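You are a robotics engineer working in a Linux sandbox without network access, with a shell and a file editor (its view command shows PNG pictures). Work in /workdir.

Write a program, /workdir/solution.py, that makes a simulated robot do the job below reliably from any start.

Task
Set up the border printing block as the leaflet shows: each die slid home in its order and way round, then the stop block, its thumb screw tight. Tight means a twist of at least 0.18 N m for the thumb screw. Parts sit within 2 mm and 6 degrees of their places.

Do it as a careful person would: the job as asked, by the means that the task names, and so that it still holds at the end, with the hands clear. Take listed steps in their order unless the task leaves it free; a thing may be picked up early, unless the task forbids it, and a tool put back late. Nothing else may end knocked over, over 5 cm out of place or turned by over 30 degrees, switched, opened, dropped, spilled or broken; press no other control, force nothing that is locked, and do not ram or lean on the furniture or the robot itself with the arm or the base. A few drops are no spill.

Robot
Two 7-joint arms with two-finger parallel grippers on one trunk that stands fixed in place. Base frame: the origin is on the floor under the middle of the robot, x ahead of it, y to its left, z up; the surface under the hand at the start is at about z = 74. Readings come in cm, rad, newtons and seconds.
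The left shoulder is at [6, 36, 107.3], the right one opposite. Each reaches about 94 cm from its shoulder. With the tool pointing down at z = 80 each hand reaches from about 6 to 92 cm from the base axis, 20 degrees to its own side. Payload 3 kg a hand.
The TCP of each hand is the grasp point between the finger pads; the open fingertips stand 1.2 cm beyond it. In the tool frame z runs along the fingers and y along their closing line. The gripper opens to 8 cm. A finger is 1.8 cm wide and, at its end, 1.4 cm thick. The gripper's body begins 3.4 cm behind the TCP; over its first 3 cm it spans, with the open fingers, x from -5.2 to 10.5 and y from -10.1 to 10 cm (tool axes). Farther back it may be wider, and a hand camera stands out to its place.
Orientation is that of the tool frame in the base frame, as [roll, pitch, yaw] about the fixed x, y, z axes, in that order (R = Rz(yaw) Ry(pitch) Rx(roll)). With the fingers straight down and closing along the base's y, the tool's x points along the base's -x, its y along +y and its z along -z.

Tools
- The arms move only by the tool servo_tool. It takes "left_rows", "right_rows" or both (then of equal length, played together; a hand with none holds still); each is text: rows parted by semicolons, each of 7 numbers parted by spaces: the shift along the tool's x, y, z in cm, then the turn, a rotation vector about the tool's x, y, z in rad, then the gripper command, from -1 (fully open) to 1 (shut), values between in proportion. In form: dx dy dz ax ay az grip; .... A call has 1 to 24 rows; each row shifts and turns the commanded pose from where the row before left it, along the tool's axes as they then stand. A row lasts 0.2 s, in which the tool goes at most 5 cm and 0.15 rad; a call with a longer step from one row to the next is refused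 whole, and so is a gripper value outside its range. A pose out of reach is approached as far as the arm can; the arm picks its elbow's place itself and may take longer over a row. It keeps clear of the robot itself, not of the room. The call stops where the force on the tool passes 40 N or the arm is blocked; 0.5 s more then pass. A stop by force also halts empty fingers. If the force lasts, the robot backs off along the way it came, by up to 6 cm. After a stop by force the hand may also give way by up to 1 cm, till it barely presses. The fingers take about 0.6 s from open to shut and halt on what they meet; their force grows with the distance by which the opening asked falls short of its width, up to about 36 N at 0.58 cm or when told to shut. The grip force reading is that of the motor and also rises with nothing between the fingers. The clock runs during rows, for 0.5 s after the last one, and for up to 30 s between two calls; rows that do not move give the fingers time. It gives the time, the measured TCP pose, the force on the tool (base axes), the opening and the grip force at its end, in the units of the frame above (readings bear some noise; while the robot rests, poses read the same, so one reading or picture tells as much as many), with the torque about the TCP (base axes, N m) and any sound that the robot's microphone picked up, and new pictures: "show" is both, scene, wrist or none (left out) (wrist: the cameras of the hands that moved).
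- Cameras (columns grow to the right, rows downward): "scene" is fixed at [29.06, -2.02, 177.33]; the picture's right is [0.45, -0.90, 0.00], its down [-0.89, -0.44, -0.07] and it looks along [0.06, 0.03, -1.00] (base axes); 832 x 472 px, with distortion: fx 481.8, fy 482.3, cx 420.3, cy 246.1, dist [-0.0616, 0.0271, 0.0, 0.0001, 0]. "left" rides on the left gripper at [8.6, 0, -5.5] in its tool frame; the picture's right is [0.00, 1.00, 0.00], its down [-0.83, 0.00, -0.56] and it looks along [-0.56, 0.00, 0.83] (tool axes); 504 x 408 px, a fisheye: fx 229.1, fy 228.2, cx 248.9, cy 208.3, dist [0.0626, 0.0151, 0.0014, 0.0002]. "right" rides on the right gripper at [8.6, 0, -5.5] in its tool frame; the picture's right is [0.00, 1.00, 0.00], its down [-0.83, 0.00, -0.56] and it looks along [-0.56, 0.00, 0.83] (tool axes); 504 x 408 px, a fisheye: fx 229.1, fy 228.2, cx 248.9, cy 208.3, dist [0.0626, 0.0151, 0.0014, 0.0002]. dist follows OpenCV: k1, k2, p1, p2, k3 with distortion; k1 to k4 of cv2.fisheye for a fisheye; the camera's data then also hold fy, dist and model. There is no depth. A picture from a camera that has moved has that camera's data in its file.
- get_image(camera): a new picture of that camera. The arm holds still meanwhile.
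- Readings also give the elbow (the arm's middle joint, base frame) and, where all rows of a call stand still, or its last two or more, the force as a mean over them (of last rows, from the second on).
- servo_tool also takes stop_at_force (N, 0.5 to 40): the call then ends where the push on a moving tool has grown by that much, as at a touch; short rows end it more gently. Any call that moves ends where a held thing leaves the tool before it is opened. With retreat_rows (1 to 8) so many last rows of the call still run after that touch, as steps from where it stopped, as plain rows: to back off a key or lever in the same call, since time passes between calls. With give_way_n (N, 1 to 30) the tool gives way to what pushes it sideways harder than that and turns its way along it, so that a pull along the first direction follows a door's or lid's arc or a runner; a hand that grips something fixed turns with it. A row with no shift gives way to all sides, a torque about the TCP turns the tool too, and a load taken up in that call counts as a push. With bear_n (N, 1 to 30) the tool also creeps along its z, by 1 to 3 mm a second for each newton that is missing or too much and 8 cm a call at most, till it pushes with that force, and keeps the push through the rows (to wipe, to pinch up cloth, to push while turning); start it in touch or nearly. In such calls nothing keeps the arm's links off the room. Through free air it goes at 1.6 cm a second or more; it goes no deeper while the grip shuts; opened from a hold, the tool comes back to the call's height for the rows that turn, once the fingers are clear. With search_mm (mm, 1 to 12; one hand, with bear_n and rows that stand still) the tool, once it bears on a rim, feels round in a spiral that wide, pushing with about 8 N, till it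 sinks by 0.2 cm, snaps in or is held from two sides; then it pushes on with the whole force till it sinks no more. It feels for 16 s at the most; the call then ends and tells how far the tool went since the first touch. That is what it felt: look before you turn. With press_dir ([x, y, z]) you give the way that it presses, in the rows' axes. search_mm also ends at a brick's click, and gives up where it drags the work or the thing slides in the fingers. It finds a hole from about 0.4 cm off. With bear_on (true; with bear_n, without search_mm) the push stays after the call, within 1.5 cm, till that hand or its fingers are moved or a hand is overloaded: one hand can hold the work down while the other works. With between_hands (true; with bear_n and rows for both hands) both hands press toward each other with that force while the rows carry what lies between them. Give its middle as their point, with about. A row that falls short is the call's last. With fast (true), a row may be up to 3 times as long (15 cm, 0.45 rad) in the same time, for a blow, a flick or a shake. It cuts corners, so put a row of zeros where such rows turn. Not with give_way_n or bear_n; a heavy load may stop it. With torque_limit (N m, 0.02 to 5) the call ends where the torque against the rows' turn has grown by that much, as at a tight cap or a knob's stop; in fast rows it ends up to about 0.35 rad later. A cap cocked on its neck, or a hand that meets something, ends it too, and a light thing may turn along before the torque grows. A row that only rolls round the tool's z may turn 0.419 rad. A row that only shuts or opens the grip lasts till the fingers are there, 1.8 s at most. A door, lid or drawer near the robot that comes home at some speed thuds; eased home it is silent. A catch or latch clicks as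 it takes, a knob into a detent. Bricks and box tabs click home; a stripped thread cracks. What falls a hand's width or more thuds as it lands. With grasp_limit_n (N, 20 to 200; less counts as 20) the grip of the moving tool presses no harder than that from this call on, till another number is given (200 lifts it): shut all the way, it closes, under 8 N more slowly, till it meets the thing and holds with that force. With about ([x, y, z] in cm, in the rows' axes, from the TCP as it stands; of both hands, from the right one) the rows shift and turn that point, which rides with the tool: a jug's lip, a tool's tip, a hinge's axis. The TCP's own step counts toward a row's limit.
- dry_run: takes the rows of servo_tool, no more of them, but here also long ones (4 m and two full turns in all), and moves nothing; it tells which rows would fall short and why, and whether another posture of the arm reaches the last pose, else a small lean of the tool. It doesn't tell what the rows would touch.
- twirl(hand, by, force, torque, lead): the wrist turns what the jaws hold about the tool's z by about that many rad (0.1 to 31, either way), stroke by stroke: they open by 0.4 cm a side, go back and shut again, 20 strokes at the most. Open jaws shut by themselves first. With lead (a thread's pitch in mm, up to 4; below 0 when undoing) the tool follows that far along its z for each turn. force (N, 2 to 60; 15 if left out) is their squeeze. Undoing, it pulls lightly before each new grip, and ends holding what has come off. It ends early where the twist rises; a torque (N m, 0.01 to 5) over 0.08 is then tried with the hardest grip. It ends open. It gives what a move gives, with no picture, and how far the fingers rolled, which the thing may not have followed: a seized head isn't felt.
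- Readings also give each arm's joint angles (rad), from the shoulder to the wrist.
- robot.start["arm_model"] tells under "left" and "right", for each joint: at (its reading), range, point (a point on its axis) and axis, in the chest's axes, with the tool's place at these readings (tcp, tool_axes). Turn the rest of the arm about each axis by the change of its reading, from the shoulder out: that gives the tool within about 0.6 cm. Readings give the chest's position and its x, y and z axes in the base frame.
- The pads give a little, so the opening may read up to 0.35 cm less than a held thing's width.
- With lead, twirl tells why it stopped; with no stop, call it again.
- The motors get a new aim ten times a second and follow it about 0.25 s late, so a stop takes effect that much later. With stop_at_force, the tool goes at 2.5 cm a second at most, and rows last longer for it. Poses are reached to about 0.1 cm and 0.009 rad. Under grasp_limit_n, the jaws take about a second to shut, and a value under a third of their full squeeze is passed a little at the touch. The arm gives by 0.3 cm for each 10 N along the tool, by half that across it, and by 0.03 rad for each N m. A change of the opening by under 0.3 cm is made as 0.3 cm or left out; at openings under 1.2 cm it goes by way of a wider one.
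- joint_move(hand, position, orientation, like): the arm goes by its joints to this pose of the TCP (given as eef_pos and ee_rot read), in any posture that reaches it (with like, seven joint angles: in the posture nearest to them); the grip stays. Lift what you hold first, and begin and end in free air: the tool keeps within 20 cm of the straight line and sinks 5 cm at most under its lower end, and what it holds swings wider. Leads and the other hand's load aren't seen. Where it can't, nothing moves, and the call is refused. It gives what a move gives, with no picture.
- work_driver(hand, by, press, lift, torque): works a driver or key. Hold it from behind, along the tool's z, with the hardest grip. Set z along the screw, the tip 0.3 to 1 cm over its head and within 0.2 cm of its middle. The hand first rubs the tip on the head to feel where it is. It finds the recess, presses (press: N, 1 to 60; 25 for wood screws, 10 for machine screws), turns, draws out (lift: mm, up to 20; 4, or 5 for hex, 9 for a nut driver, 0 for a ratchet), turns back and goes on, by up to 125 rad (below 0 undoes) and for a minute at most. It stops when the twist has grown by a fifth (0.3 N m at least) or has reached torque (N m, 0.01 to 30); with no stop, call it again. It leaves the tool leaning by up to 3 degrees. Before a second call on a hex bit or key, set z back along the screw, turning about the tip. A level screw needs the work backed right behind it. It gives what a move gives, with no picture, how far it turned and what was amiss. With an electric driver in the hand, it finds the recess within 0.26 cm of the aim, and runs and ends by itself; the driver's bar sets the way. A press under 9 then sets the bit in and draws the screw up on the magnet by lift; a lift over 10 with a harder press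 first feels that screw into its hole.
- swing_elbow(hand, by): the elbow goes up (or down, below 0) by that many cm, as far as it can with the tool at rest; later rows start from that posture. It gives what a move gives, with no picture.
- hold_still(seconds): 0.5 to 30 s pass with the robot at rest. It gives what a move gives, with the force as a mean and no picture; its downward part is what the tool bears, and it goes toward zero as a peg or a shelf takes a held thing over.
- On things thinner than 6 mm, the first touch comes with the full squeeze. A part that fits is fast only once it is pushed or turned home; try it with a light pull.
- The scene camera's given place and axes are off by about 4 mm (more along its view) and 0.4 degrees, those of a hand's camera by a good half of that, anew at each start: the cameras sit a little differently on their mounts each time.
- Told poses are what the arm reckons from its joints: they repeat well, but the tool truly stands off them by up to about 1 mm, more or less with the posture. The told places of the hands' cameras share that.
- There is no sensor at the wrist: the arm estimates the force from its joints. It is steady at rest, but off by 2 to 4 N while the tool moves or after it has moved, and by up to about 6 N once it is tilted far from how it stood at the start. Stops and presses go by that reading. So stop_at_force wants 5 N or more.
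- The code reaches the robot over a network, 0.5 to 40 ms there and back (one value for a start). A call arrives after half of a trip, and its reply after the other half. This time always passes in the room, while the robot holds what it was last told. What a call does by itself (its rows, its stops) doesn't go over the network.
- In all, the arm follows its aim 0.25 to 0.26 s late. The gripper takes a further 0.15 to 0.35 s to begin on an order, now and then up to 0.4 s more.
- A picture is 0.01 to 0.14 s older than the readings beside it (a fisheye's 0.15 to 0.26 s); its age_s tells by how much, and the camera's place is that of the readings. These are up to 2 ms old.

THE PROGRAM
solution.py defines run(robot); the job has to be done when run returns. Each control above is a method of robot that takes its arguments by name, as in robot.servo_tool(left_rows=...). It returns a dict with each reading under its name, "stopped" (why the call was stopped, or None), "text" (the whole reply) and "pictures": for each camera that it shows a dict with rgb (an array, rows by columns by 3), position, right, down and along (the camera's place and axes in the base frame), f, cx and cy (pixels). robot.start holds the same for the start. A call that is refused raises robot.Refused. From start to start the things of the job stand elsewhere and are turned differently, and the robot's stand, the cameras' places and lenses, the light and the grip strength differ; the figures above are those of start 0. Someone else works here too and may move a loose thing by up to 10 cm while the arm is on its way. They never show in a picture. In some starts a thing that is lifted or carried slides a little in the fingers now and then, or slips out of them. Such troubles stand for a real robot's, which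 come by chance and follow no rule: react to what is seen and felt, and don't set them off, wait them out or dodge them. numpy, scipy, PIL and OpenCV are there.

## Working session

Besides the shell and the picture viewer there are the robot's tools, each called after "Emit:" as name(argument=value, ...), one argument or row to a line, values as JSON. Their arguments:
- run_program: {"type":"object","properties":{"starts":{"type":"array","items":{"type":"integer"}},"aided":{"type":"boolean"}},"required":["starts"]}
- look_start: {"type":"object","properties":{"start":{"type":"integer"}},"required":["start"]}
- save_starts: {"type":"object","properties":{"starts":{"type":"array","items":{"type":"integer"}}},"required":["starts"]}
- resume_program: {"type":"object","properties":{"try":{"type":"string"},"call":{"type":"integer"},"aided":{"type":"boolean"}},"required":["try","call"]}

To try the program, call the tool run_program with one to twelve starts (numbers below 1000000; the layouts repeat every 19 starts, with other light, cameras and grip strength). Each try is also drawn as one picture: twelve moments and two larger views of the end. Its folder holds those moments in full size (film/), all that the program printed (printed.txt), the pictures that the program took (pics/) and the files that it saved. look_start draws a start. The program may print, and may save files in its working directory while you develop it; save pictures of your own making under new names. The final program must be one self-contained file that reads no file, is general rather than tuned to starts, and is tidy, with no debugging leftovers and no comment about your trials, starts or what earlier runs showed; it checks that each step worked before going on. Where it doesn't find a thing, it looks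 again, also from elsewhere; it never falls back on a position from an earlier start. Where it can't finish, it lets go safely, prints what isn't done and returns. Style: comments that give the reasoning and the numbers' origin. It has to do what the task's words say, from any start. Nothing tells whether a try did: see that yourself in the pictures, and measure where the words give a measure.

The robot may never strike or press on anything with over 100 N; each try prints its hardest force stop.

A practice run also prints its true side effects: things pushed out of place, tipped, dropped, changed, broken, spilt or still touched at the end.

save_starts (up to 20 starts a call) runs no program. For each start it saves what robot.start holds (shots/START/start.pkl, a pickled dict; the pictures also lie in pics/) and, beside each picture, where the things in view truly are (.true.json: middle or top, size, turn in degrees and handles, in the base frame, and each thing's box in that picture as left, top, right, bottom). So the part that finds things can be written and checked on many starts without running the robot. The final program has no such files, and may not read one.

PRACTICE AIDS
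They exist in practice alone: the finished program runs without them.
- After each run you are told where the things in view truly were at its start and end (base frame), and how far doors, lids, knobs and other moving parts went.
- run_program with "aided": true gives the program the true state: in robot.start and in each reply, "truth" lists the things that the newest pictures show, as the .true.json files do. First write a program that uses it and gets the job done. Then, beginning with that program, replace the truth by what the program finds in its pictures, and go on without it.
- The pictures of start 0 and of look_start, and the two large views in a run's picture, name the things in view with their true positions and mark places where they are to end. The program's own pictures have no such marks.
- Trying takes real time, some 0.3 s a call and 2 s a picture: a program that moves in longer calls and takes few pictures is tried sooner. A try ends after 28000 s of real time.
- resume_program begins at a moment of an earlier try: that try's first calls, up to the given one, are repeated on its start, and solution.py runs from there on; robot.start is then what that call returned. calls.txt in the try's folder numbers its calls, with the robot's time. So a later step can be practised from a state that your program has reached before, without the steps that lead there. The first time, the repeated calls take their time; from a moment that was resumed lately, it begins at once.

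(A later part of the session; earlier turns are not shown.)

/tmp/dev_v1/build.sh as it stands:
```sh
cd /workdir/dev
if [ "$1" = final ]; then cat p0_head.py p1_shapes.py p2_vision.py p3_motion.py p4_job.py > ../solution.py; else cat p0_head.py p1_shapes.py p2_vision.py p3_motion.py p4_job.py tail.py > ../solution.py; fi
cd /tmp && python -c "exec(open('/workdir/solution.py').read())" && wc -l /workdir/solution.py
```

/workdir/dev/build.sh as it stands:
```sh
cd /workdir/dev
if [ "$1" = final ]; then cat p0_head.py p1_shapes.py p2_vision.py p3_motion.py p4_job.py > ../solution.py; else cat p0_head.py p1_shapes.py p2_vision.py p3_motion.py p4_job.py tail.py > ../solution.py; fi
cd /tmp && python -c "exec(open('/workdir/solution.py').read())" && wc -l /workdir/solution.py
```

```bash
cd /workdir; sed -n 1,400p dev/p4_job.py
```

```text
# --------------------------------------------------------------------------------------------------
# Keeping track of the things on the table
# --------------------------------------------------------------------------------------------------

PARTS = DIES + ["stop", "screw"]
STOP_PLACE = HOLE - STOP_HOLE       # its hole over the thread; it then just touches the lips
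STOP_TOP = FLOOR + STOP_HEIGHT
SCREW_SEAT = STOP_TOP - NECK        # the screw's middle with its head on the stop block


class Bench(Workplace):
    """Finds the things on the table, and finds them again when they have moved."""

    def __init__(self, robot):
        super().__init__(robot)
        self.places = {}        # each part's place in the holder's frame, in the order of fitting
        self.searches = collections.Counter()

    def overview(self, nearer=0):
        """Both hands pass over the table side by side, above everything, and take eight pictures."""
        views = []
        for arm in self.arms if "leaflet" in self.things else ():       # at the start they are high up
            self.park(arm)
        for x, y in ((58, 10), (58, -10), (38, -10), (38, 10)):
            goals = {arm: Pose((x - nearer, y + 20 * arm.side, HIGH_Z), DOWN) for arm in self.arms}
            self.play({arm: arm.through([goal], 4, ease=True) for arm, goal in goals.items()})
            views += [self.look(arm) for arm in self.arms]
        self.play({arm: arm.through([arm.park], 4, ease=True) for arm in self.arms})
        return views

    def surroundings(self, point=None, reach=14):
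        """The area (x0, x1, y0, y1) around a point, or the whole mat. The table ends 5 cm before the mat."""
        rim = self.things["mat"](SHAPES["mat"].edge)
        corners = rim if point is None else np.array([point])
        (x0, y0, _), (x1, y1, _) = corners.min(0) - reach, corners.max(0) + reach
        x0 = max(x0, rim[:, 0].min() - 5)
        return x0, max(x1, x0 + reach), y0, y1

    def find_fixtures(self):
        """Finds the mat, the leaflet, the holder and the screw rest. Gives the pictures."""
        for nearer in (0, 6, -6):
            views = self.overview(nearer)
            self.things.clear()
            for arm in self.arms:
                arm.easy_joints = arm.joints
            for name, z, yaws, step in (("mat", MAT_Z, range(0, 180, 10), 3),
                                        ("leaflet", TABLE_Z, range(-140, -35, 10), 2.5),
                                        ("holder", MAT_Z, range(0, 360, 15), 2),
                                        ("rest", MAT_Z, [0], 1.5)):
                area = (30, 80, -30, 30) if name == "mat" else self.surroundings(reach=24 * (name == "leaflet"))
                pose = find_upright(views, name, area, z, yaws, step)
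                if pose is not None and colour_share(views, SHAPES[name], pose) > 0.15:
                    self.things[name] = pose
                if "mat" not in self.things:
                    break
                if name == "mat":
                    for view in views:
                        view.forget()
            if {"leaflet", "holder"} <= set(self.things):
                return views
        raise Mishap("the mat, the leaflet or the holder is not to be seen")

    def calibrate(self, arm):
        """Finds how the camera sits on the hand, from how the holder seems to shift as the hand turns."""
        for _ in range(3):
            self.mounts[arm.name] = np.zeros(6)
            views, seen = [], []
            for yaw in (-80, 0, 80):
                point = self.things["holder"].p
                yaws = list(arm.easy_yaw(point) + yaw + np.array([0, 20, -20]))
                views.append(self.look_at(point + EZ * FLOOR, 10, yaws, [arm]))
                seen.append(self.track_holder(views[-1:], (1, 1, 0.5, 0.002, 0.002, 0.3)).p - EZ * MAT_Z)
            A = np.vstack([np.hstack([np.eye(3)[:, :2], -view.told.R]) for view in views])
            x = np.linalg.lstsq(A, np.concatenate(seen), rcond=0.05)[0]
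            holder = Pose((*x[:2], MAT_Z), turn(EZ, heading(self.things["holder"].R[:, 0])))
            if np.abs(A @ x - np.concatenate(seen)).max() < 0.3:        # else it was moved meanwhile
                self.mounts[arm.name][:3] = x[2:]
                self.things["holder"] = fit_edges(views, SHAPES["holder"], holder, FLAT, calibrate=True)
                return
        raise Mishap(f"the {arm.name} camera's pictures do not agree")

    def read_order(self):
        """Gives the dies from the closed end on, each with whether the leaflet has it upside down."""
        for height, yaw in ((13, 0), (17, 20), (11, -20), (20, 0)):
            leaflet = self.things["leaflet"]
            view = self.look_at(leaflet(SHEET @ (9, 4.85, 0)), height, [heading(leaflet.R[:, 1]) + yaw])
            order = read_leaflet(view, leaflet)
            if order:
                print("The leaflet shows:", ", ".join(n + " (upside down)" * flipped for n, flipped in order))
                return order
        raise Mishap("the leaflet cannot be read")

    def prepare(self):
        views = self.find_fixtures()
        for arm in self.arms:
            self.calibrate(arm)
        for slot, (name, flipped) in enumerate(self.read_order()):
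            self.places[name] = Pose((END_WALL + (slot + 0.5) * DIE_LENGTH, 0, FLOOR), turn(EZ, 180 * flipped))
        self.places["stop"] = Pose((STOP_PLACE, 0, FLOOR + STOP_HEIGHT / 2))
        self.places["screw"] = Pose((HOLE, 0, SCREW_SEAT))
        for view in views:
            view.forget()
        self.survey(views)

    def in_holder(self, name):
        return self.things["holder"].inv() @ self.things[name]

    def held(self, name):
        return name in [arm.holds for arm in self.arms]

    def seated(self, name):
        """Whether a part stands on the holder's floor in line with the channel; the screw: in its hole."""
        if name not in self.things or self.held(name):
            return False
        pose = self.in_holder(name)
        x, y, z = pose(SHAPES[name].low * EZ)
        if name == "screw":
            return np.hypot(x - HOLE, y) < 0.6 and z < STOP_TOP - 0.5 and pose.R[2, 2] > 0.95
        return abs(x) < 11 and abs(y) < 0.3 and abs(z - FLOOR) < 0.3 and min(abs(pose.R[0, 0]), pose.R[2, 2]) > 0.99

    def misfit(self, name):
        """How far a part is from its place: the shift in the holder's axes (cm) and the turn (degrees)."""
        pose, place = self.in_holder(name), self.places[name]
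        turned = angle(pose.R[:, 2], EZ)
        if name != "screw":
            along = angle(pose.R[:, 0], place.R[:, 0])
            turned = max(turned, min(along, 180 - along) if name == "sun" else along)
        return pose.p - place.p, turned

    def track_holder(self, views, sigmas=FLAT, pushed=0):
        """Updates the holder's pose. pushed: how far it may have been shoved toward its closed end."""
        shape, old = SHAPES["holder"], self.things["holder"]
        last = Pose((*old.p[:2], MAT_Z), turn(EZ, heading(old.R[:, 0])))
        riders = {name: self.in_holder(name) for name in PARTS if self.seated(name)}

        def carry(holder):      # what is in it goes along
            self.things.update({name: holder @ pose for name, pose in riders.items()}, holder=holder)

        def rated(start, bonus=0):
            carry(start)
            fit = fit_edges(views, shape, start, sigmas)
            carry(fit)
            return merit(views, "holder", fit) + bonus, fit

        starts = [last @ Pose(-x * EX) for x in np.arange(0.4, pushed + 0.5, 0.4)]
        heights = (0, -0.3, 0.3, -0.6, 0.6) if sigmas[2] > 0.1 else (0,)       # as an unknown camera sees it
        starts += [align(views, shape, last.moved(z * EZ), (0.5, 0.5, 0, 0, 0, 0.03)) for z in heights]
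        score, pose = best_of([rated(last, 0.02)] + [rated(start) for start in starts])
        if score < 0.5:
            for name in riders:
                del self.things[name]
            yaws = heading(last.R[:, 0]) + np.arange(-45, 50, 10)
            moved = find_upright(views, "holder", self.surroundings(last.p), MAT_Z, yaws, 1.5)
            if moved is not None:
                score, pose = best_of([(score, pose), rated(moved, -0.05)])
        carry(pose if score > 0.22 else old)        # in the hand's shade a right fit scores down to 0.3
        if score <= 0.22:
            raise Mishap("the holder is not where it was")
        return pose

    def with_seated(self, name, views, fits):
        """Picks the best of a part's fits. Where it could be seated in the holder, it most likely is."""
        score, pose = best_of(fits)
        if name in DIES and score > 0.2 and (score < 0.85 or pose.R[2, 2] < 0.7):       # upright ones score about 1.1
            score, pose = best_of([(score, pose), overturn(views, name, pose, self.things)])
        x, y, _ = self.things["holder"].inv()(pose(SHAPES[name].middle))
        if name == "screw":
            likely = np.hypot(x - HOLE, y) < 1.5
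            starts = [Pose((HOLE, 0, SCREW_SEAT + z)) for z in np.arange(0, 1.3, 0.2)]
        else:
            likely = abs(x) < 12 and abs(y) < 2
            starts = [standing(SHAPES[name], np.array([x + dx, 0, FLOOR]), turn(EZ, yaw))
                      for dx in np.arange(-1.6, 1.7, 0.4) for yaw in (0, 180)]
        if likely:
            seated_score, seated = fit_seated(views, name, [self.things["holder"] @ start for start in starts])
            if seated_score + 0.12 > score:
                return seated
        return pose

    def spot(self, name, views, area, passes=(False, True)):
        """Searches pictures for a part, first as it usually lies, and notes it if it is there."""
        self.things.pop(name, None)
        for any_posture in passes:
            fits = find_part(views, name, area, self.things, any_posture)
            pose = self.with_seated(name, views, fits) if fits else None
            if fits and believable(views, name, pose) and (any_posture or name not in DIES or pose.R[2, 2] > 0.7):
                self.things[name] = pose
                return True
        return False

    def survey(self, views=None):
        """Finds all the loose parts anew. A fallen die may hide its motif, so the upright ones come first."""
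        if views is None:
            views = self.overview()
            self.track_holder(views)
        loose = [name for name in PARTS if not self.seated(name) and not self.held(name)]
        for name in loose:
            self.things.pop(name, None)
        for any_posture, name in itertools.product((False, True), loose):
            if name not in self.things:
                self.spot(name, views, self.surroundings(reach=10), [any_posture])

    def search(self, name):
        """Looks for a lost part over the whole table from above, and then patch by patch from close by.

        What it sees from afar may be a look-alike, so every second time the patches are gone through anyway.
        """
        self.survey()
        self.searches[name] += 1
        if self.searches[name] % 2 == 0:
            self.things.pop(name, None)
        for y, x in itertools.product((-10, 10), (-28, -9, 9, 28)):
            if name in self.things:
                return
            point = self.things["mat"]((x * np.sign(y), y, 0))
            views = [self.look_at(point, height, yaws) for height, yaws in ((14, None), (12, [90, -90, 0]))]
            self.spot(name, views, self.surroundings(point, 20))
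        if name not in self.things:
            raise Mishap(f"the {name} is not to be found")

    def track(self, name, views, pushed=0):
        """Updates a part's pose. False if it is no longer about where it was."""
        last = self.things[name]
        if SHAPES["holder"].distance(self.in_holder(name).p) < 5:
            self.track_holder(views[-1:], pushed=pushed)
        if not pushed:      # else it was the part that pushed, so it has not ridden along with the holder
            last = self.things[name]
        fits = [(-1, last)] if self.seated(name) else [refine(views, name, last, self.things)]
        pose = self.with_seated(name, views, fits)
        if believable(views[-1:], name, pose):
            self.things[name] = pose
            return True
        self.spot(name, views[-1:], self.surroundings(last.p))
        return False


# --------------------------------------------------------------------------------------------------
# Taking and putting down loose parts
# --------------------------------------------------------------------------------------------------

HOVER = 4.5     # cm behind a grasp: the fingertips clear the part, and the camera has it close

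# tool: the tool's pose in the part's frame. direct: the part can go on into the holder in this grasp.
Grasp = collections.namedtuple("Grasp", "tool width cost direct")
# part: the part's pose. later: the tool's poses after the grasp, or None if the part is to be put down.
Plan = collections.namedtuple("Plan", "cost arm part grasp later opening", defaults=[None])


def grasps(name, pose):
    """The ways to take a part that lies in this pose, upright or leaning about the closing line."""
    down = -pose.R[2]
    rolling = name == "screw" and abs(down[2]) < 0.7
    if rolling:     # across the shank, 0.6 cm clear of the head; or else across the head, or from end to end
        across = unit(np.cross(down, EZ))
        seats = [(turn(EZ, roll) @ across, -0.9 * EZ, 0.25 + abs(roll) / 30, SHANK, abs(roll) / 15)
                 for roll in (0, 10, -10)]
        seats += [(across, SHAPES[name].middle, 0.3, 2 * HEAD_RADIUS, 0.5), (EZ, 0 * EZ, 0.45, HEAD_TOP - TIP, 1)]
    elif name == "screw":       # standing on its head: by the shank; on its tip: by the head's rim
        seat = (-1.2 * EZ, 0, SHANK) if down[2] > 0 else (NECK * EZ, 1.35, 2 * HEAD_RADIUS)
        seats = [(turn(EZ, yaw) @ EY, *seat, 0) for yaw in range(0, 180, 45)]
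    elif name == "stop":        # the fingertips end 0.55 cm over its underside, and so over the bay's walls
        seats = [(EY, 0 * EZ, 1.0, STOP_WIDTH, 0), (EX, 0 * EZ, 1.0, STOP_LENGTH, 0.5),
                 (EZ, 0 * EZ, 0, STOP_HEIGHT, 0.5)]
    else:                       # the fingertips end 1.35 cm over its foot, and so 0.45 cm over the lips
        seats = [(EY, 1.85 * EZ, 0.7, DIE_WIDTH, 0), (EX, 1.6 * EZ, 0.7, DIE_LENGTH, 0.2),
                 (EZ, 1.4 * EZ, 0.4, DIE_HEIGHT + 0.09, 1)]
    # Beside an obstacle the fingers may only find room off the middle of the faces.
    asides = (0,) if name == "screw" else (0, 1.1, -1.1)
    for (axis, point, back, width, cost), sign in itertools.product(seats, (1, -1)):
        if abs(axis @ down) > 0.7:
            continue
        faces = [a for a in (*np.eye(3), *-np.eye(3)) if abs(a @ axis) < 0.1]
        if rolling:
            faces = [unit(down * (1, 1, 0))] if axis is EZ else [np.cross(EZ, axis), np.cross(axis, EZ)]
        square = max(faces, key=lambda a: a @ down)
        for lean, aside in itertools.product((0, 15, -15, 30, -30, 45, -45), asides):
            R = tool_axes(sign * axis, turn(axis, lean) @ square)
            if name == "screw":     # the other hand needs the head free, and no camera beside it
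                direct = lean == 0 and width == SHANK and R[2, 0] < 0.5
            else:
                from_above = square[2] < -0.5 or name == "stop" and square[2] > 0.5
                direct = abs(lean) <= 15 and not aside and axis is EY and from_above
            tool = Pose(point, R) @ Pose((aside, 0, -back - abs(lean) / 150))
            yield Grasp(tool, width, cost + abs(lean) / 12 + 4 * abs(aside), direct)


def ways_down(name, grasp, anyhow):
    """Directions in a held part that may point up when it is put down, the best first.

    A die goes down upright, or leaning so little that it falls upright (it tips at 50 degrees). With
    anyhow, any other posture will do where that can't be had.
    """
    back, closing = -grasp.R[2], grasp.R[1]
    if name == "screw":
        return [unit(back * (1, 1, 0)) if abs(back[2]) < 0.8 else EZ * np.sign(back[2])]
    top = EZ * np.sign(back[2]) if name == "stop" else EZ
    others = [way[2] for way in postures(name)[1:]] if anyhow else []
    return [turn(closing, lean) @ top for lean in (0, 15, -15, 30, -30)] + others


class Handler(Bench):
    """Takes loose parts in a grasp that suits the next step, and moves them where none does."""

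    def helper(self):
        """The arm on the side of the holder's closed end. It fetches the screw and then holds the holder."""
        return max(self.arms, key=lambda arm: -arm.side * self.things["holder"].R[1, 0])

    def ready(self, name):
        """Whether a part stands in the holder the right way round, so that it only has to be slid."""
        return name != "screw" and self.seated(name) and self.misfit(name)[1] < 10

    def in_bay(self, name):
        """Where a part is set down: a die 1.2 cm short of the lips, the stop block 3.5 mm short of its place."""
        place = self.places[name]
        return place.moved(0.35 * EX) if name == "stop" else Pose((LIP_END + 1.2 + DIE_LENGTH / 2, 0, FLOOR), place.R)

    def onward(self, name, arm, tool):
        """The poses that the tool has to reach at the holder in a direct grasp; None if not this arm."""
        if name == "screw":
            return [] if arm is self.helper() else None
        stops = [self.places[name]] if self.ready(name) else [self.in_bay(name), self.places[name]]
        return [self.things["holder"] @ stop @ tool for stop in stops]

    def options(self, name, lying, change=0.4):
        """Plans for a part that lies so, the easiest first. change: the cost of bringing in a parked arm."""
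        plans = []
        for pose in [lying] + [lying @ Pose(R=turn(EZ, 180))] * (name == "sun"):
            for arm, grasp in itertools.product(self.arms, grasps(name, pose)):
                cost = arm.strain(pose @ grasp.tool) + grasp.cost + change * arm.parked()
                later = self.onward(name, arm, grasp.tool) if grasp.direct else None
                if later is not None:
                    plans.append(Plan(cost + max(map(arm.strain, later), default=0), arm, pose, grasp, later))
                plans.append(Plan(cost + 6, arm, pose, grasp, None))
        return sorted((plan for plan in plans if plan.cost < np.inf), key=lambda plan: plan.cost)

    def free_place(self, arm, name, grasp, anyhow):
        """Where the tool can put a part down on the mat: in the clear, and easy to take again."""
        others = [(SHAPES[n], pose.inv()) for n, pose in self.things.items() if n not in (name, "mat")]
        places = self.things["mat"](grid(-26, 27, -11.5, 12, 2.3, 0).reshape(-1, 3))
        room = np.min([shape.distance(back(places + EZ)) for shape, back in others], 0).clip(None, 8)
        away = np.linalg.norm(places[:, :2] - (46, 0), axis=1)
        places = places[np.argsort(away - 4 * room)][:12]
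        for up, place in itertools.product(ways_down(name, grasp, anyhow), places):
            up, found = grasp.R @ up, []
            for yaw in range(-135, 136, 45) if angle(up, -EZ) < 62 else ():
                R = facing(arm.easy_yaw(place) + yaw) @ toward(up, -EZ)
                lying = standing(SHAPES[name], place + 0.05 * EZ, R @ grasp.R)
                tool = lying @ grasp.inv()
                if arm.strain(tool) < 1.5 and self.clearance(arm, tool, 7, [name, "hand"]) > -0.05:
                    then = self.options(name, levelled(name, lying, self.things["mat"]))
                    found += [(-arm.strain(tool) - plan.cost - abs(yaw) / 900, tool) for plan in then[:1]]
            if found:
                return best_of(found)[1]
        return None

    def plan(self, name, change=0.4):
        """The first of the options for which there is room and which the arm says it reaches, or None.

        A part that no grasp can stand upright is moved into the open or turned part of the way.
        """
        for anyhow, plan in itertools.product((False, True), self.options(name, self.things[name], change)):
            arm, tool = plan.arm, plan.part @ plan.grasp.tool
            hover = tool @ Pose(-HOVER * EZ)
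            if angle(tool.R[:, 2], -EZ) > 58:
                continue
            opening = next((w for w in (min(plan.grasp.width + 2.4, 8), plan.grasp.width + 1.2)
                            if all(self.clearance(arm, p, w, [name, "hand"]) > 0 for p in (tool, hover))), None)
            if opening is None:
                continue
            later = plan.later
            if later is None:
                later = [self.free_place(arm, name, plan.grasp.tool.inv(), anyhow)]
                if later[0] is None:
                    continue
            self.park(self.other(arm))
            if self.reaches(arm, hover, tool, hover, *later):
                return plan._replace(opening=opening)
        return None

    def approach(self, name):
        """Measures a part from two sides and ends with a hand right over it. Gives the plan."""
        for count in range(5):
            if name not in self.things:
                self.search(name)
            plan, yaws = self.plan(name), list(np.arange(0, 360, 60) + 100 * count)
            if plan:
                tool = plan.part @ plan.grasp.tool
                yaw = plan.arm.split(tool)[1]
                roomy = 1 if plan.arm.easy_yaw(tool.p) > yaw else -1
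                yaws = list(yaw + roomy * np.array([50, 90, 20, -50, 140]))
            views = [self.look_at(self.things[name](SHAPES[name].middle), 11, yaws, plan and [plan.arm])]
            while self.track(name, views) and len(views) < 4:
                if name == "screw" and self.seated(name):       # it may have taken the thread: it stays
                    return None
                plan = self.plan(name, 1.5 * len(views))        # so that the arms don't keep taking turns
                if plan is None:
                    break
                hover = plan.part @ plan.grasp.tool @ Pose(-HOVER * EZ)
```

```bash
cd /workdir; sed -n 401,790p dev/p4_job.py
```

```text
                off = plan.arm.aim.inv() @ hover
                plan.arm.opening = plan.opening
                if len(views) > 1 and np.linalg.norm(off.p) < 1.5 and np.linalg.norm(rotvec(off.R)) < 0.3:
                    self.move(plan.arm, hover, step=1)
                    return plan
                self.visit(plan.arm, hover)
                views.append(self.look(plan.arm))
        raise Mishap(f"no hand gets at the {name}")

    def grip(self, arm, name, grasp):
        """Shuts the fingers. The pads give, so the opening reads up to 0.35 cm under the part's width."""
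        self.fingers(arm, 0)
        if not -0.4 < arm.width - grasp.width < 0.07:
            self.fingers(arm, max(arm.width, grasp.width) + 1.2)
            raise Mishap(f"the fingers did not close on the {name}")
        arm.holds, arm.grasp, arm.grip_width = name, grasp.tool.inv(), arm.width
        self.things[name] = arm.tool @ arm.grasp

    def take(self, name, plan):
        tool = plan.part @ plan.grasp.tool
        if self.creep(plan.arm, tool) and np.linalg.norm(plan.arm.tool.p - tool.p) > 0.25:
            raise Mishap(f"the hand met something on its way down to the {name}")
        self.grip(plan.arm, name, plan.grasp)

    def lift(self, name, plan):
        """Lifts the gripped part. True if it can go on; if not, it is put down for a better grasp."""
        self.rise(plan.arm)
        if plan.grasp.width != SHANK:       # a screw held by its shank is hidden behind the fingers
            self.check_grasp(plan.arm)
        if plan.later is None:
            self.put_down(plan.arm)
        return plan.later is not None

    def check_grasp(self, arm, views=None):
        """Measures how the part sits in the fingers, as it may have slid. Gives the pictures."""
        views = views or [self.look(arm)]
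        score, pose = fit_held(views, arm.holds, self.things[arm.holds], arm.tool)
        if score < (0.2 if arm.holds == "stop" else 0.35):      # in the hand's shade light wood reads dark
            raise Mishap(f"the {arm.holds} sits badly in the fingers")
        self.things[arm.holds], arm.grasp = pose, arm.tool.inv() @ pose
        return views

    def let_go(self, arm):
        arm.holds = None
        self.fingers(arm, arm.width + 1.4)
        self.rise(arm)

    def put_down(self, arm):
        """Sets what the hand holds on a free part of the mat."""
        name = arm.holds
        tool = self.free_place(arm, name, arm.grasp, True)
        if tool is None:
            raise Mishap(f"there is no place to put the {name} down")
        self.visit(arm, tool.moved(EZ * 6))
        self.move(arm, tool.moved(EZ * 1.5), step=1.5)
        self.creep(arm, tool, 0.2, 7)
        self.let_go(arm)


# --------------------------------------------------------------------------------------------------
# The job
# --------------------------------------------------------------------------------------------------

# The fingertips end 0.2 cm short of the head's underside, so that they never meet the stop block.
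BY_HEAD = Grasp(Pose((NECK + 1.4) * EZ, DOWN), 2 * HEAD_RADIUS, 0, True)


class Job(Handler):
    def __init__(self, robot):
        super().__init__(robot)
        self.tight = False
        self.goes = collections.Counter()

    def is_home(self, name):
        """The task allows 2 mm and 6 degrees. A picture tells the screw's height to 2 mm at best."""
        if not self.seated(name):
            return False
        shift, turned = self.misfit(name)
        if name == "screw":
            return self.tight and np.abs(shift[:2]).max() < 0.2 and shift[2] < 0.3 and turned < 6
        return np.abs(shift).max() < 0.2 and turned < 6

    def sight(self, arm, pushed=0):
        """Measures the held part and the holder in one picture, so that the camera's errors cancel."""
        views = self.check_grasp(arm)
        self.track_holder(views, pushed=pushed)
        return views

    def inspect(self, name, pushed=0):
        """Looks at the holder from above and measures a part in it."""
        point = (self.things[name].p + self.things["holder"].p) / 2
        arm = min(self.arms, key=Arm.parked)
        views = [self.look_at(point, 10, [arm.split(arm.aim)[1], arm.easy_yaw(point)], [arm])]
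        self.track(name, views, pushed)

    def lower(self, arm, place, grasp):
        """Brings the held part over a place in the bay, sets it down there and grips it anew."""
        def aligned(height):
            return (self.things["holder"] @ place @ arm.grasp.inv()).moved(EZ * height)

        name = arm.holds
        for height, go in ((4.3, self.visit), (1.5, self.move)):        # over the dies; then over the lips
            for _ in range(3):
                go(arm, aligned(height))
                self.sight(arm)
                if np.linalg.norm(aligned(height).p - arm.tool.p) < 0.6:
                    break
        if self.clearance(arm, aligned(0.2), arm.width + 0.8, [name]) < -0.1:
            raise Mishap(f"the {name} has slid too far in the fingers")
        self.settle(arm, aligned(0.7))
        self.creep(arm, arm.aim.moved(EZ * -0.6), 0.15, 7)      # it drops the last millimetre
        if arm.tool.p[2] - aligned(0).p[2] > 0.3:       # the bay's walls are a little higher than that
            raise Mishap(f"the {name} does not go down into the bay")
        # Let go and gripped anew, the part stands flat on the floor however it hung in the fingers.
        arm.holds = None
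        self.fingers(arm, grasp.width + 0.7)
        self.creep(arm, self.things["holder"] @ place @ grasp.tool, 0.3)
        self.grip(arm, name, grasp)

    def slide(self, arm, place):
        """Slides the held part along the channel and 2 mm beyond its place. Gives the last stretch.

        The holder is loose and gives way to 1 N, so neither the end nor a jam can be felt. The 2 mm
        shove it along, which makes sure of the end, and pictures on the way show a jam. A die's foot
        has 1 mm under the lips, and lifted by that it would carry the holder off, so it is kept down.
        """
        height = arm.tool.p[2] - MAT_Z - 0.03
        self.sight(arm)
        for _ in range(8):
            holder, part = self.things["holder"], self.in_holder(arm.holds)
            now = holder.inv() @ arm.tool
            askew = (heading(part.R[:, 0]) + 90) % 180 - 90
            self.settle(arm, holder @ Pose((now.p[0], now.p[1] - part.p[1], height), turn(EZ, -askew) @ now.R))
            left = part.p[0] - place.p[0] + 0.2
            stretch = left if left < 4.6 else 3.4 if part.p[0] > LIP_END else 4
            if self.creep(arm, arm.aim.moved(-holder.R[:, 0] * stretch), 0.45, 16):
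                raise Mishap(f"the {arm.holds} sticks in the channel")
            if stretch == left:
                return stretch
            self.sight(arm, pushed=stretch)
            if (holder.inv() @ self.things["holder"]).p[0] < -0.8:
                break
        raise Mishap(f"the {arm.holds} drags the holder along")

    def fit_block(self, name):
        """One go at a die or the stop block: into the bay, and from there along the channel."""
        plan = self.approach(name)
        arm, place, ready = plan.arm, self.places[name], self.ready(name) and plan.later is not None
        if name in DIES and self.seated(name) and not ready and self.in_holder(name).p[0] < LIP_END + DIE_LENGTH / 2:
            raise Mishap(f"no hand can slide the {name} on")
        # For sliding it is held 2.5 mm higher than for carrying, so that no fingertip catches on the holder.
        sliding = plan.grasp._replace(tool=plan.grasp.tool @ Pose(-0.25 * EZ))
        self.take(name, plan._replace(grasp=sliding) if ready else plan)
        if not ready:
            if not self.lift(name, plan):
                return
            self.lower(arm, self.in_bay(name), sliding)
        pushed = self.slide(arm, place)
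        self.let_go(arm)
        self.inspect(name, pushed)

    def hand_over(self, giver, taker):
        """The giver, holding the shank, offers the head; the taker grips it along its fingers."""
        lean = 90 - angle(giver.grasp.R[:, 2], EZ) / 2      # both lean alike, cameras down and outward
        R = turn(EX, -giver.side * lean) @ facing(-90 * giver.side)

        def meeting(screw, back=0):
            axis, level = screw.R[:, 2], facing(-90 * taker.side)[:, 1]
            return Pose(screw(BY_HEAD.tool.p + back * EZ), tool_axes(unit(level - axis * (level @ axis)), -axis))

        def viewing(screw):
            """Two places for the taker's camera, 7 cm apart so that they tell the distance."""
            return meeting(screw, 6.5).moved(-6 * EX), meeting(screw, 3)

        def suits(offer):
            poses = *viewing(offer @ giver.grasp), meeting(offer @ giver.grasp)
            return (self.clearance(giver, offer, 1) > 0.8
                    and all(self.clearance(taker, pose, 5, ["hand", "screw"]) > 0.8 for pose in poses)
                    and self.reaches(giver, offer) and self.reaches(taker, *poses))

        # Between the robot and the holder, and as low as there is room, in case the screw drops.
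        x, y, _ = self.things["holder"].p
        offers = (Pose((x - nearer, aside, z) - R @ giver.grasp.p, R)
                  for nearer, aside in ((10, np.clip(y, -4, 4)), (10, 0), (4, 0), (16, 0), (4, 6), (4, -6))
                  for z in np.arange(MAT_Z + 7, MAT_Z + 22, 1.5))
        self.park(taker)
        offer = next(filter(suits, offers), None)
        if offer is None:
            raise Mishap("the hands find no place to meet")
        self.travel(giver, offer)
        # The giver's camera sees the screw from behind and in shade; the taker's has the head full face.
        taker.opening = 5
        for _ in range(3):
            expected, views = self.things["screw"], []
            for pose in viewing(expected):
                self.travel(taker, pose)
                views.append(self.look(taker))
            self.check_grasp(giver, views)
            if np.linalg.norm(meeting(self.things["screw"]).p - meeting(expected).p) < 0.5:
                break
        self.move(taker, meeting(self.things["screw"], 2), step=1)
        self.creep(taker, meeting(self.things["screw"]), 0.3)
        self.grip(taker, "screw", BY_HEAD)
        giver.holds = None
        self.fingers(giver, 2.5)
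        self.move(giver, giver.aim @ Pose(-2.5 * EZ), (giver.aim @ Pose(-8 * EZ)).moved(EY * 4 * giver.side), step=2)
        self.park(giver)

    def over_thread(self):
        """The driving hand's orientation: upright, the camera outside the open end, clear of the helper."""
        return facing(heading(-self.things["holder"].R[:, 0]))

    def insert_screw(self, arm):
        """Lowers the screw through the stop block until its tip stands in the mouth of the thread."""
        def aligned(depth):
            """The tool's pose that has the screw upright, its tip this deep in the stop block's hole."""
            axis = self.over_thread() @ arm.grasp.R[:, 2]
            R = toward(axis, EZ) @ self.over_thread()
            return Pose(self.things["stop"]((STOP_HOLE, 0, STOP_HEIGHT / 2 - depth)) - R @ arm.grasp(TIP * EZ), R)

        def depth():
            return aligned(0).p[2] - arm.tool.p[2]

        self.check_grasp(arm)
        for height, go in ((3, self.visit), (0.8, self.move)):
            for _ in range(3):
                go(arm, aligned(-height))
                self.things["stop"] = fit_seated(self.sight(arm), "stop", [self.things["stop"]])[1]
                if np.linalg.norm(aligned(-height).p - arm.tool.p) < 0.4:
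                    break
        # The hole leaves the shank 0.7 mm a side. The picture is about that good across the line of sight,
        # and worse along it, so the tip dabs at points 1 mm apart, the likeliest first, until it goes in.
        dabs = [np.array([x + y % 2 / 2, y * 0.87, 0]) / 10 for x in range(-4, 4) for y in (0, 1, -1)]
        for dab in sorted(dabs, key=lambda dab: np.linalg.norm(dab * (1, 1.5, 0))):
            self.settle(arm, aligned(-0.35).moved(self.over_thread() @ dab))
            self.creep(arm, arm.aim.moved(-1.2 * EZ), 0.15, 7)
            if depth() > 0.5:
                break
            self.move(arm, arm.aim.moved(0.4 * EZ), step=0.4)
        # The stop block is loose, so the shank can draw its hole over the thread.
        offset = self.things["holder"](HOLE * EX) - self.things["stop"](STOP_HOLE * EX)
        if depth() > 0.5:
            self.creep(arm, arm.aim.moved(offset * (1, 1, 0) - EZ * (STOP_HEIGHT + 0.3 - depth())), 0.15, 7)
        if depth() < STOP_HEIGHT - 0.4:
            raise Mishap("the screw does not go through the stop block")
        arm.holds = None
        self.fingers(arm, 2 * HEAD_RADIUS + 1.4)
        self.move(arm, arm.aim.moved(2 * EZ), step=1)

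    def hold_holder(self, arm):
        """Grips the holder at its closed end, the camera outward, so that it cannot turn with the screw."""
        def seat(height):
            return (self.things["holder"] @ Pose((-10, 0, 1.75), DOWN)).moved(EZ * height)

        arm.opening = 8
        self.travel(arm, seat(6.5))
        self.track_holder([self.look(arm)])
        self.move(arm, seat(4), step=1.5)
        self.creep(arm, seat(0))
        self.fingers(arm, 0)
        if abs(arm.width - 5.6) > 0.4:
            raise Mishap("the fingers did not close on the holder")

    def tighten(self, driver, helper):
        """Turns the screw down with the tool's axis on the screw's, while the other hand holds the holder."""
        def on_head(height):
            """The grasp of the screw that is this far above its seat."""
            return Pose(self.things["holder"](self.places["screw"](BY_HEAD.tool.p + height * EZ)), self.over_thread())

        def grip_at(height):
            driver.opening = 2 * HEAD_RADIUS + 1.4
            self.move(driver, on_head(height))
            self.settle(driver, on_head(height))

        driver.opening = 2 * HEAD_RADIUS + 1.4
        self.visit(driver, on_head(2.8))
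        self.hold_holder(helper)
        self.move(driver, on_head(2.8), step=1)
        if not self.track("screw", [self.look(driver)]) or not self.seated("screw"):
            raise Mishap("the screw is not in its hole")
        self.move(driver, on_head(2.1), step=1)
        self.creep(driver, on_head(0.3), 0.3)
        # It has 6 turns of 1 mm to go, and each call makes 2. The twist is felt to about 0.1 N m, so 0.3 is
        # asked for the task's 0.18, and one more call follows in case it was felt too early.
        felt = 0
        for _ in range(7):
            grip_at(0.2)
            stopped = self.note(self.robot.twirl(hand=driver.name, by=12.5, force=15, torque=0.3, lead=1.0))
            driver.aim = driver.tool
            if stopped and "twist" not in stopped and "too hard" not in stopped:
                raise Mishap(f"the screw can't be turned: {stopped}")
            felt += bool(stopped or felt)
            if felt == 2:
                break
        if felt:
            # A last nip in the full grip, which slips at about 0.4 N m (over 30 N of friction at 1.3 cm).
            grip_at(0.05)
            self.fingers(driver, 0)
            self.tight = abs(driver.width - 2 * HEAD_RADIUS) < 0.3
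            self.play({driver: driver.through([driver.aim.nudged(0.25 * np.eye(6)[5])], 1, 2)})
        self.let_go(driver)
        self.let_go(helper)
        self.park(helper)

    def fit_screw(self, name):
        helper = self.helper()
        driver = self.other(helper)
        plan = None if self.seated(name) else self.approach(name)
        if plan:
            self.take(name, plan)
            if not self.lift(name, plan):
                return
            self.hand_over(helper, driver)
            self.insert_screw(driver)
        self.tighten(driver, helper)
        self.inspect(name)

    def recover(self):
        """After a mishap: draws the empty hands back, and puts down a part that is held in the air."""
        for arm in sorted(self.arms, key=lambda arm: bool(arm.holds)):
            if arm.holds and self.things[arm.holds].p[2] > MAT_Z + FLOOR + 1:
                self.rise(arm)
                self.put_down(arm)
            elif not arm.parked():
                self.let_go(arm)

    def persist(self, step, done, goes):
        """Repeats a step until it has worked. A refused call or a fit that breaks down is a mishap too."""
        trouble = None
        for _ in range(goes):
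            try:
                if trouble:
                    self.recover()
                trouble = None
                step()
                if done():
                    return True
            except Exception as mishap:
                trouble = repr(mishap)
                print("Trouble:", mishap)
        return False

    def fit(self, name):
        """One go at a part. Other things may have been moved too, so every third go starts from a survey."""
        self.goes[name] += 1
        if self.goes[name] % 3 == 0:
            self.survey()
        if name == "screw":
            self.fit_screw(name)
        else:
            self.fit_block(name)

    def withdraw(self):
        """Parks the arms. What could not be put away is lowered until it touches, and let go there."""
        for arm in sorted(self.arms, key=lambda arm: not arm.holds):
            if arm.holds:
                self.creep(arm, arm.aim.moved(EZ * (TABLE_Z + 1.3 - arm.aim.p[2])), force=7)
                self.let_go(arm)
            if "leaflet" in self.things:
                self.park(arm)

    def check_all(self):
        """A last look at the whole block, from both sides."""
        point, along = self.things["holder"].p, heading(self.things["holder"].R[:, 0])
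        views = [self.look_at(point, 11, list(along + yaw + np.array([0, 30, -30, 60, -60]))) for yaw in (90, -90)]
        self.track_holder(views)
        for name in filter(self.seated, self.places):
            score, self.things[name] = fit_seated(views, name, [self.things[name]])
            if score < 0.4:
                del self.things[name]

    def run(self):
        if self.persist(self.prepare, lambda: True, 3):
            if all(self.persist(lambda: self.fit(name), lambda: self.is_home(name), 9) for name in self.places):
                self.persist(self.check_all, lambda: all(map(self.is_home, self.places)), 2)
            else:
                self.persist(self.recover, lambda: True, 1)
        self.persist(self.withdraw, lambda: True, 2)
        undone = [name for name in PARTS if name not in self.places or not self.is_home(name)]
        print("Not in place or not tight: " + ", ".join(undone) if undone else "The block is set up.")


def run(robot):
    Job(robot).run()
```

```bash
cd /workdir; cat dev/lab.py; cat dev/t9.py; cat dev/t10.py; ls runs | tail -30; sh dev/build.sh
```

```text
"""Offline helpers: rebuild logged views, draw overlays."""
import os; os.environ['OMP_NUM_THREADS']='1'
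import pickle, glob
exec(''.join(open('/workdir/dev/%s.py' % n).read() for n in ('p0_head','p1_shapes','p2_vision','p3_motion','p4_job')))
_C={}
def log(run):
    if run not in _C:
        d=run if os.path.isdir(run) else '/workdir/runs/'+run
        _C[run]=pickle.load(open(d+'/views.pkl','rb'))
    return _C[run]
def V(run,i,things=None,mounts=None):
    e=log(run)[i]
    rgb=cv2.imdecode(e['rgb'],1)
    p,R=e['told']
    pic=dict(rgb=rgb,position=p,right=R[:,0],down=R[:,1],along=R[:,2],f=e['focal'][0],fy=e['focal'][1],cx=e['centre'][0],cy=e['centre'][1],dist=e['lens'][:-1][::-1])
    th=things if things is not None else {n:Pose(*a) for n,a in e['things'].items()}
    v=View(pic,e['hand'],[(hand_shape(round(float(w),1)),Pose(p,R)) for p,R,w in e['tools']],mounts if mounts is not None else dict(log(run)[-1]['mounts']),th)
    v.e=e
    return v
NM={'stop block':'stop','thumb screw':'screw','die holder':'holder','screw rest':'rest','grey project board':'mat','printing block leaflet':'leaflet'}
def ps(p): return '%s %s' % (np.round(p.p,2).tolist(), np.round(Rotation.from_matrix(p.R).as_euler('ZYX', degrees=True), 1).tolist())
def draw(v,items=(),at=None,r=70,k=3,label=''):
    im=cv2.resize(np.uint8(v.rgb),None,fx=k,fy=k,interpolation=cv2.INTER_CUBIC)
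    cols=[(0,255,0),(255,0,255),(0,255,255),(255,255,0),(255,0,0)]
    for j,(n,pose) in enumerate(items):
        pts,_=v.edges(SHAPES[n],pose)
        for u in (v.pixels(v.camera.inv()(pts))+0.5)*k-0.5:
            cv2.circle(im,tuple(int(round(c)) for c in u),1,cols[j%5],-1)
    if at is not None:
        u=v.pixels(v.camera.inv()(np.array([at],float)))[0]
        im=cv2.getRectSubPix(im,(2*r*k,2*r*k),(float(u[0]*k),float(u[1]*k)))
    cv2.putText(im,label,(4,16),0,0.5,(255,255,255),1)
    return im
def sheet(ims,path='/tmp/o.png',cols=3):
    h=max(i.shape[0] for i in ims); w=max(i.shape[1] for i in ims)
    ims=[cv2.copyMakeBorder(i,0,h-i.shape[0],0,w-i.shape[1],0) for i in ims]
    while len(ims)%cols: ims.append(np.zeros_like(ims[0]))
    cv2.imwrite(path,np.vstack([np.hstack(ims[i:i+cols]) for i in range(0,len(ims),cols)])[...,::-1])
class FakeRobot:
    Refused=RuntimeError
    def __init__(s,e):
        s.start={}
        for h,(p,R,w) in zip(('left','right'),e['tools']):
            s.start.update({h+'_eef_pos':p,h+'_ee_rot':Rotation.from_matrix(R).as_euler('xyz'),h+'_width':w,h+'_joint angles':[0]*7})
    def dry_run(s,**k): return {}
def job(run,i):
    v=V(run,i); j=Job(FakeRobot(v.e)); j.things=v.things; j.mounts=v.mounts
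    for slot,name in enumerate(DIES): j.places[name]=Pose((END_WALL+(slot+0.5)*DIE_LENGTH,0,FLOOR))
    j.places["stop"] = Pose((STOP_PLACE, 0, FLOOR + STOP_HEIGHT / 2)); j.places["screw"] = Pose((HOLE, 0, SCREW_SEAT))
    j.park=lambda arm:None
    return j,v
def err(v,name,p): return np.round(p(SHAPES[name].middle*(name!='screw'))-v.e['truth'][name]['centre'],2).tolist(), round(angle(p.R[:,2],EZ)), v.e['truth'][name]['tilt']
"""refine from logged priors, on single approach views, against the truth"""
import sys
exec(open('/workdir/dev/lab.py').read())
import re
bad=0;n=0
for run in sys.argv[1:]:
    L=log(run)
    for line in open('/workdir/runs/%s/dev.txt'%run):
        m=re.search(r'track v(\d+) (\w+) (\w+) ',line)
        if not m: continue
        i,name=int(m[1]),m[3]
        e=L[i]
        if 'inspect' in e['by'] or name not in e['things'] or name not in e['truth']: continue
        v=V(run,i); t=e['truth'][name]
        last=v.things[name]
        if np.linalg.norm(last(SHAPES[name].middle*(name!='screw'))-t['centre'])>2: continue
        s,p=refine([v],name,last,v.things)
        err=p(SHAPES[name].middle*(name!='screw'))-t['centre']; tilt=angle(p.R[:,2],EZ)
        n+=1
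        if np.abs(err).max()>0.25 or abs(tilt-t['tilt'])>4:
            bad+=1; print(run,i,name,e['by'][:18],err.round(2),'tilt %.0f/%d'%(tilt,t['tilt']),'m %.2f'%s,'prior tilt %.0f'%angle(last.R[:,2],EZ), t['centre'])
print(n,bad)
"""survey regression on logged overviews"""
import sys
exec(open('/workdir/dev/lab.py').read())
for run in sys.argv[1:]:
    L=log(run); k=next(i for i,e in enumerate(L) if 'lotus' in e['things'])
    j,_=job(run,k); truth={}
    for i in range(8): truth.update(L[i]['truth'])
    for n in PARTS: j.things.pop(n,None)
    views=[V(run,i,j.things) for i in range(8)]
    j.survey(views); out=[]
    for n in PARTS:
        if n not in j.things: out.append(n+' MISSING'); continue
        p=j.things[n]; e=p(SHAPES[n].middle*(n!='screw'))-truth[n]['centre']
        dy=(heading(p.R[:,0])-truth[n]['yaw']+180)%360-180
        if n=='sun': dy=(dy+90)%180-90
        if np.abs(e).max()>0.35 or abs(angle(p.R[:,2],EZ)-truth[n]['tilt'])>6 or (n!='screw' and abs(dy)>6): out.append('%s %s tilt %.0f/%d dy %.0f'%(n,e.round(1),angle(p.R[:,2],EZ),truth[n]['tilt'],dy))
    print(run,out,flush=True)
011_start8
012_start13
013_start13
014_start21
014_start3
014_start39
014_start42
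014_start44
014_start5
015_start3
016_start3
017_start42
017_start45
017_start47
017_start48
017_start49
017_start50
018_start48
019_start48
020_start52
020_start53
020_start54
020_start55
020_start56
020_start57
020_start58
020_start59
021_start48
022_start48
023_start48
2018 /workdir/solution.py
```

Emit:
run_program(
  starts=[52,57,58,59],
  aided=true,
)

```text
start 52: the program ran to its end; ended at 984 s after 474 calls; force stops 0; side effects: none; picture: runs/024_start52/film.png
truly, at the start (base frame, cm): lotus die middle [47.5, -37.4, 76.2], turned 140.0 degrees; fish die middle [60.9, 23.1, 76.2], turned -94.0 degrees; elephant die middle [53.9, -36.7, 76.2], turned -13.0 degrees; leaf die middle [42.7, 3.8, 76.2], turned 54.0 degrees; sun die middle [71.6, -1.5, 76.2], turned -117.0 degrees; stop block middle [45.3, -11.2, 75.5], turned -167.0 degrees; thumb screw middle [42.0, -3.4, 76.1], turned 14.0 degrees; screw rest middle [49.5, 19.0, 75.7], turned -90.0 degrees; grey project board middle [56.5, -9.0, 74.4], turned -90.0 degrees; die holder middle [59.5, -9.0, 76.0], turned -90.0 degrees
truly, at the end (base frame, cm): lotus die middle [59.4, 1.2, 77.6], turned -87.0 degrees; fish die middle [59.5, -2.0, 77.6], turned -87.0 degrees; elephant die middle [59.7, -5.2, 77.6], turned -87.0 degrees; leaf die middle [59.8, -8.4, 77.6], turned -88.0 degrees; sun die middle [59.9, -11.6, 77.6], turned 92.0 degrees; stop block middle [60.1, -16.1, 76.9], turned -87.0 degrees; thumb screw middle [60.1, -17.6, 77.1], turned 90.0 degrees
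The leaflet shows: lotus, fish, elephant, leaf, sun
The block is set up.
clock 984.4 calls 474 views 90

start 57: the program ran to its end; ended at 993 s after 449 calls; force stops 0; side effects: none; picture: runs/024_start57/film.png
truly, at the start (base frame, cm): lotus die middle [48.3, -21.5, 76.2], turned 140.0 degrees; fish die middle [40.9, 16.7, 76.2], turned -114.0 degrees; elephant die middle [39.7, -26.4, 76.2], turned 4.0 degrees; leaf die middle [39.2, 1.3, 76.2], turned -129.0 degrees; sun die middle [48.0, 25.8, 76.2], turned 96.0 degrees; stop block middle [63.3, -25.0, 75.5], turned -121.0 degrees; thumb screw middle [38.6, 8.4, 76.1], turned -86.0 degrees; screw rest middle [39.5, 29.0, 75.7], turned -90.0 degrees; printing block leaflet middle [80.4, -2.1, 87.3], turned -93.0 degrees; die holder middle [49.5, 1.0, 76.0], turned -90.0 degrees; grey project board middle [46.5, 1.0, 74.4], turned -90.0 degrees
truly, at the end (base frame, cm): lotus die middle [49.4, 11.8, 77.6], turned -91.0 degrees; fish die middle [49.4, 8.6, 77.6], turned -91.0 degrees; elephant die middle [49.3, 5.4, 77.6], turned -91.0 degrees; leaf die middle [49.3, 2.2, 77.6], turned -91.0 degrees; sun die middle [49.3, -1.0, 77.6], turned 89.0 degrees; stop block middle [49.2, -5.6, 76.9], turned -91.0 degrees; thumb screw middle [49.2, -6.9, 77.1], turned 84.0 degrees; screw rest middle [39.5, 29.0, 75.7], turned -90.0 degrees
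The leaflet shows: lotus, fish, elephant, leaf, sun
Trouble: the elephant slipped out
The block is set up.
clock 992.6 calls 449 views 84

start 58: the program ran to its end; ended at 1035 s after 490 calls; force stops 0; side effects: none; picture: runs/024_start58/film.png
truly, at the start (base frame, cm): lotus die middle [52.2, -20.6, 76.2], turned 63.0 degrees; fish die middle [68.9, 21.5, 76.2], turned 152.0 degrees; elephant die middle [45.6, -7.7, 76.2], turned -24.0 degrees; leaf die middle [41.3, 9.9, 76.2], turned 71.0 degrees; sun die middle [73.8, 0.5, 76.0], turned -96.0 degrees; stop block middle [51.5, 7.2, 75.5], turned -43.0 degrees; thumb screw middle [45.7, 33.4, 76.1], turned 22.0 degrees; screw rest middle [49.5, 39.0, 75.7], turned -90.0 degrees; die holder middle [59.5, 11.0, 76.0], turned -90.0 degrees; grey project board middle [56.5, 11.0, 74.4], turned -90.0 degrees; printing block leaflet middle [90.5, 10.6, 87.3], turned -83.0 degrees
truly, at the end (base frame, cm): lotus die middle [59.1, 23.0, 77.6], turned -89.0 degrees; fish die middle [59.2, 19.8, 77.6], turned -89.0 degrees; elephant die middle [59.2, 16.6, 77.6], turned -89.0 degrees; leaf die middle [59.3, 13.4, 77.6], turned -89.0 degrees; sun die middle [59.3, 10.2, 77.6], turned 91.0 degrees; stop block middle [59.3, 5.7, 76.9], turned -89.0 degrees; thumb screw middle [59.4, 4.2, 77.1], turned 63.0 degrees; screw rest middle [49.6, 39.0, 75.7], turned -90.0 degrees
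The leaflet shows: lotus, fish, elephant, leaf, sun
Trouble: the elephant drags the holder along
Trouble: the stop slipped out
The block is set up.
clock 1034.5 calls 490 views 92

start 59: the program ran to its end; ended at 916 s after 537 calls; force stops 0; side effects: none; picture: runs/024_start59/film.png
truly, at the start (base frame, cm): lotus die middle [54.8, -21.9, 76.2], turned 46.0 degrees; fish die middle [77.2, 18.6, 76.2], turned -119.0 degrees; elephant die middle [59.1, -14.4, 76.2], turned -1.0 degrees; leaf die middle [75.8, 8.3, 76.2], turned -15.0 degrees; sun die middle [48.3, 38.9, 76.2], turned -71.0 degrees; stop block middle [46.2, -8.5, 75.5], turned 8.0 degrees; thumb screw middle [59.4, 36.8, 76.1], turned -132.0 degrees; screw rest middle [54.5, 34.0, 75.7], turned -90.0 degrees; die holder middle [64.5, 6.0, 76.0], turned -90.0 degrees; grey project board middle [61.5, 6.0, 74.4], turned -90.0 degrees; printing block leaflet middle [93.5, 1.2, 87.3], turned -84.0 degrees
truly, at the end (base frame, cm): lotus die middle [64.9, 14.2, 77.6], turned -89.0 degrees; fish die middle [64.9, 10.9, 77.6], turned -89.0 degrees; elephant die middle [64.9, 7.7, 77.6], turned -90.0 degrees; leaf die middle [65.0, 4.5, 77.6], turned -90.0 degrees; sun die middle [65.0, 1.3, 77.6], turned -90.0 degrees; stop block middle [64.5, -3.4, 77.2], turned -90.0 degrees; thumb screw middle [59.2, 37.0, 76.1], turned 138.0 degrees; screw rest middle [54.5, 34.0, 75.7], turned -90.0 degrees
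The leaflet shows: lotus, fish, elephant, leaf, sun
Trouble: the stop slipped out
Trouble: the hand met something on its way down to the stop
Trouble: the fingers did not close on the stop
Trouble: the fingers did not close on the stop
Trouble: the fingers did not close on the stop
Trouble: the hand met something on its way down to the stop
Trouble: the stop does not go down into the bay
Trouble: the stop slipped out
Not in place or not tight: stop, screw
clock 916.2 calls 537 views 118
```

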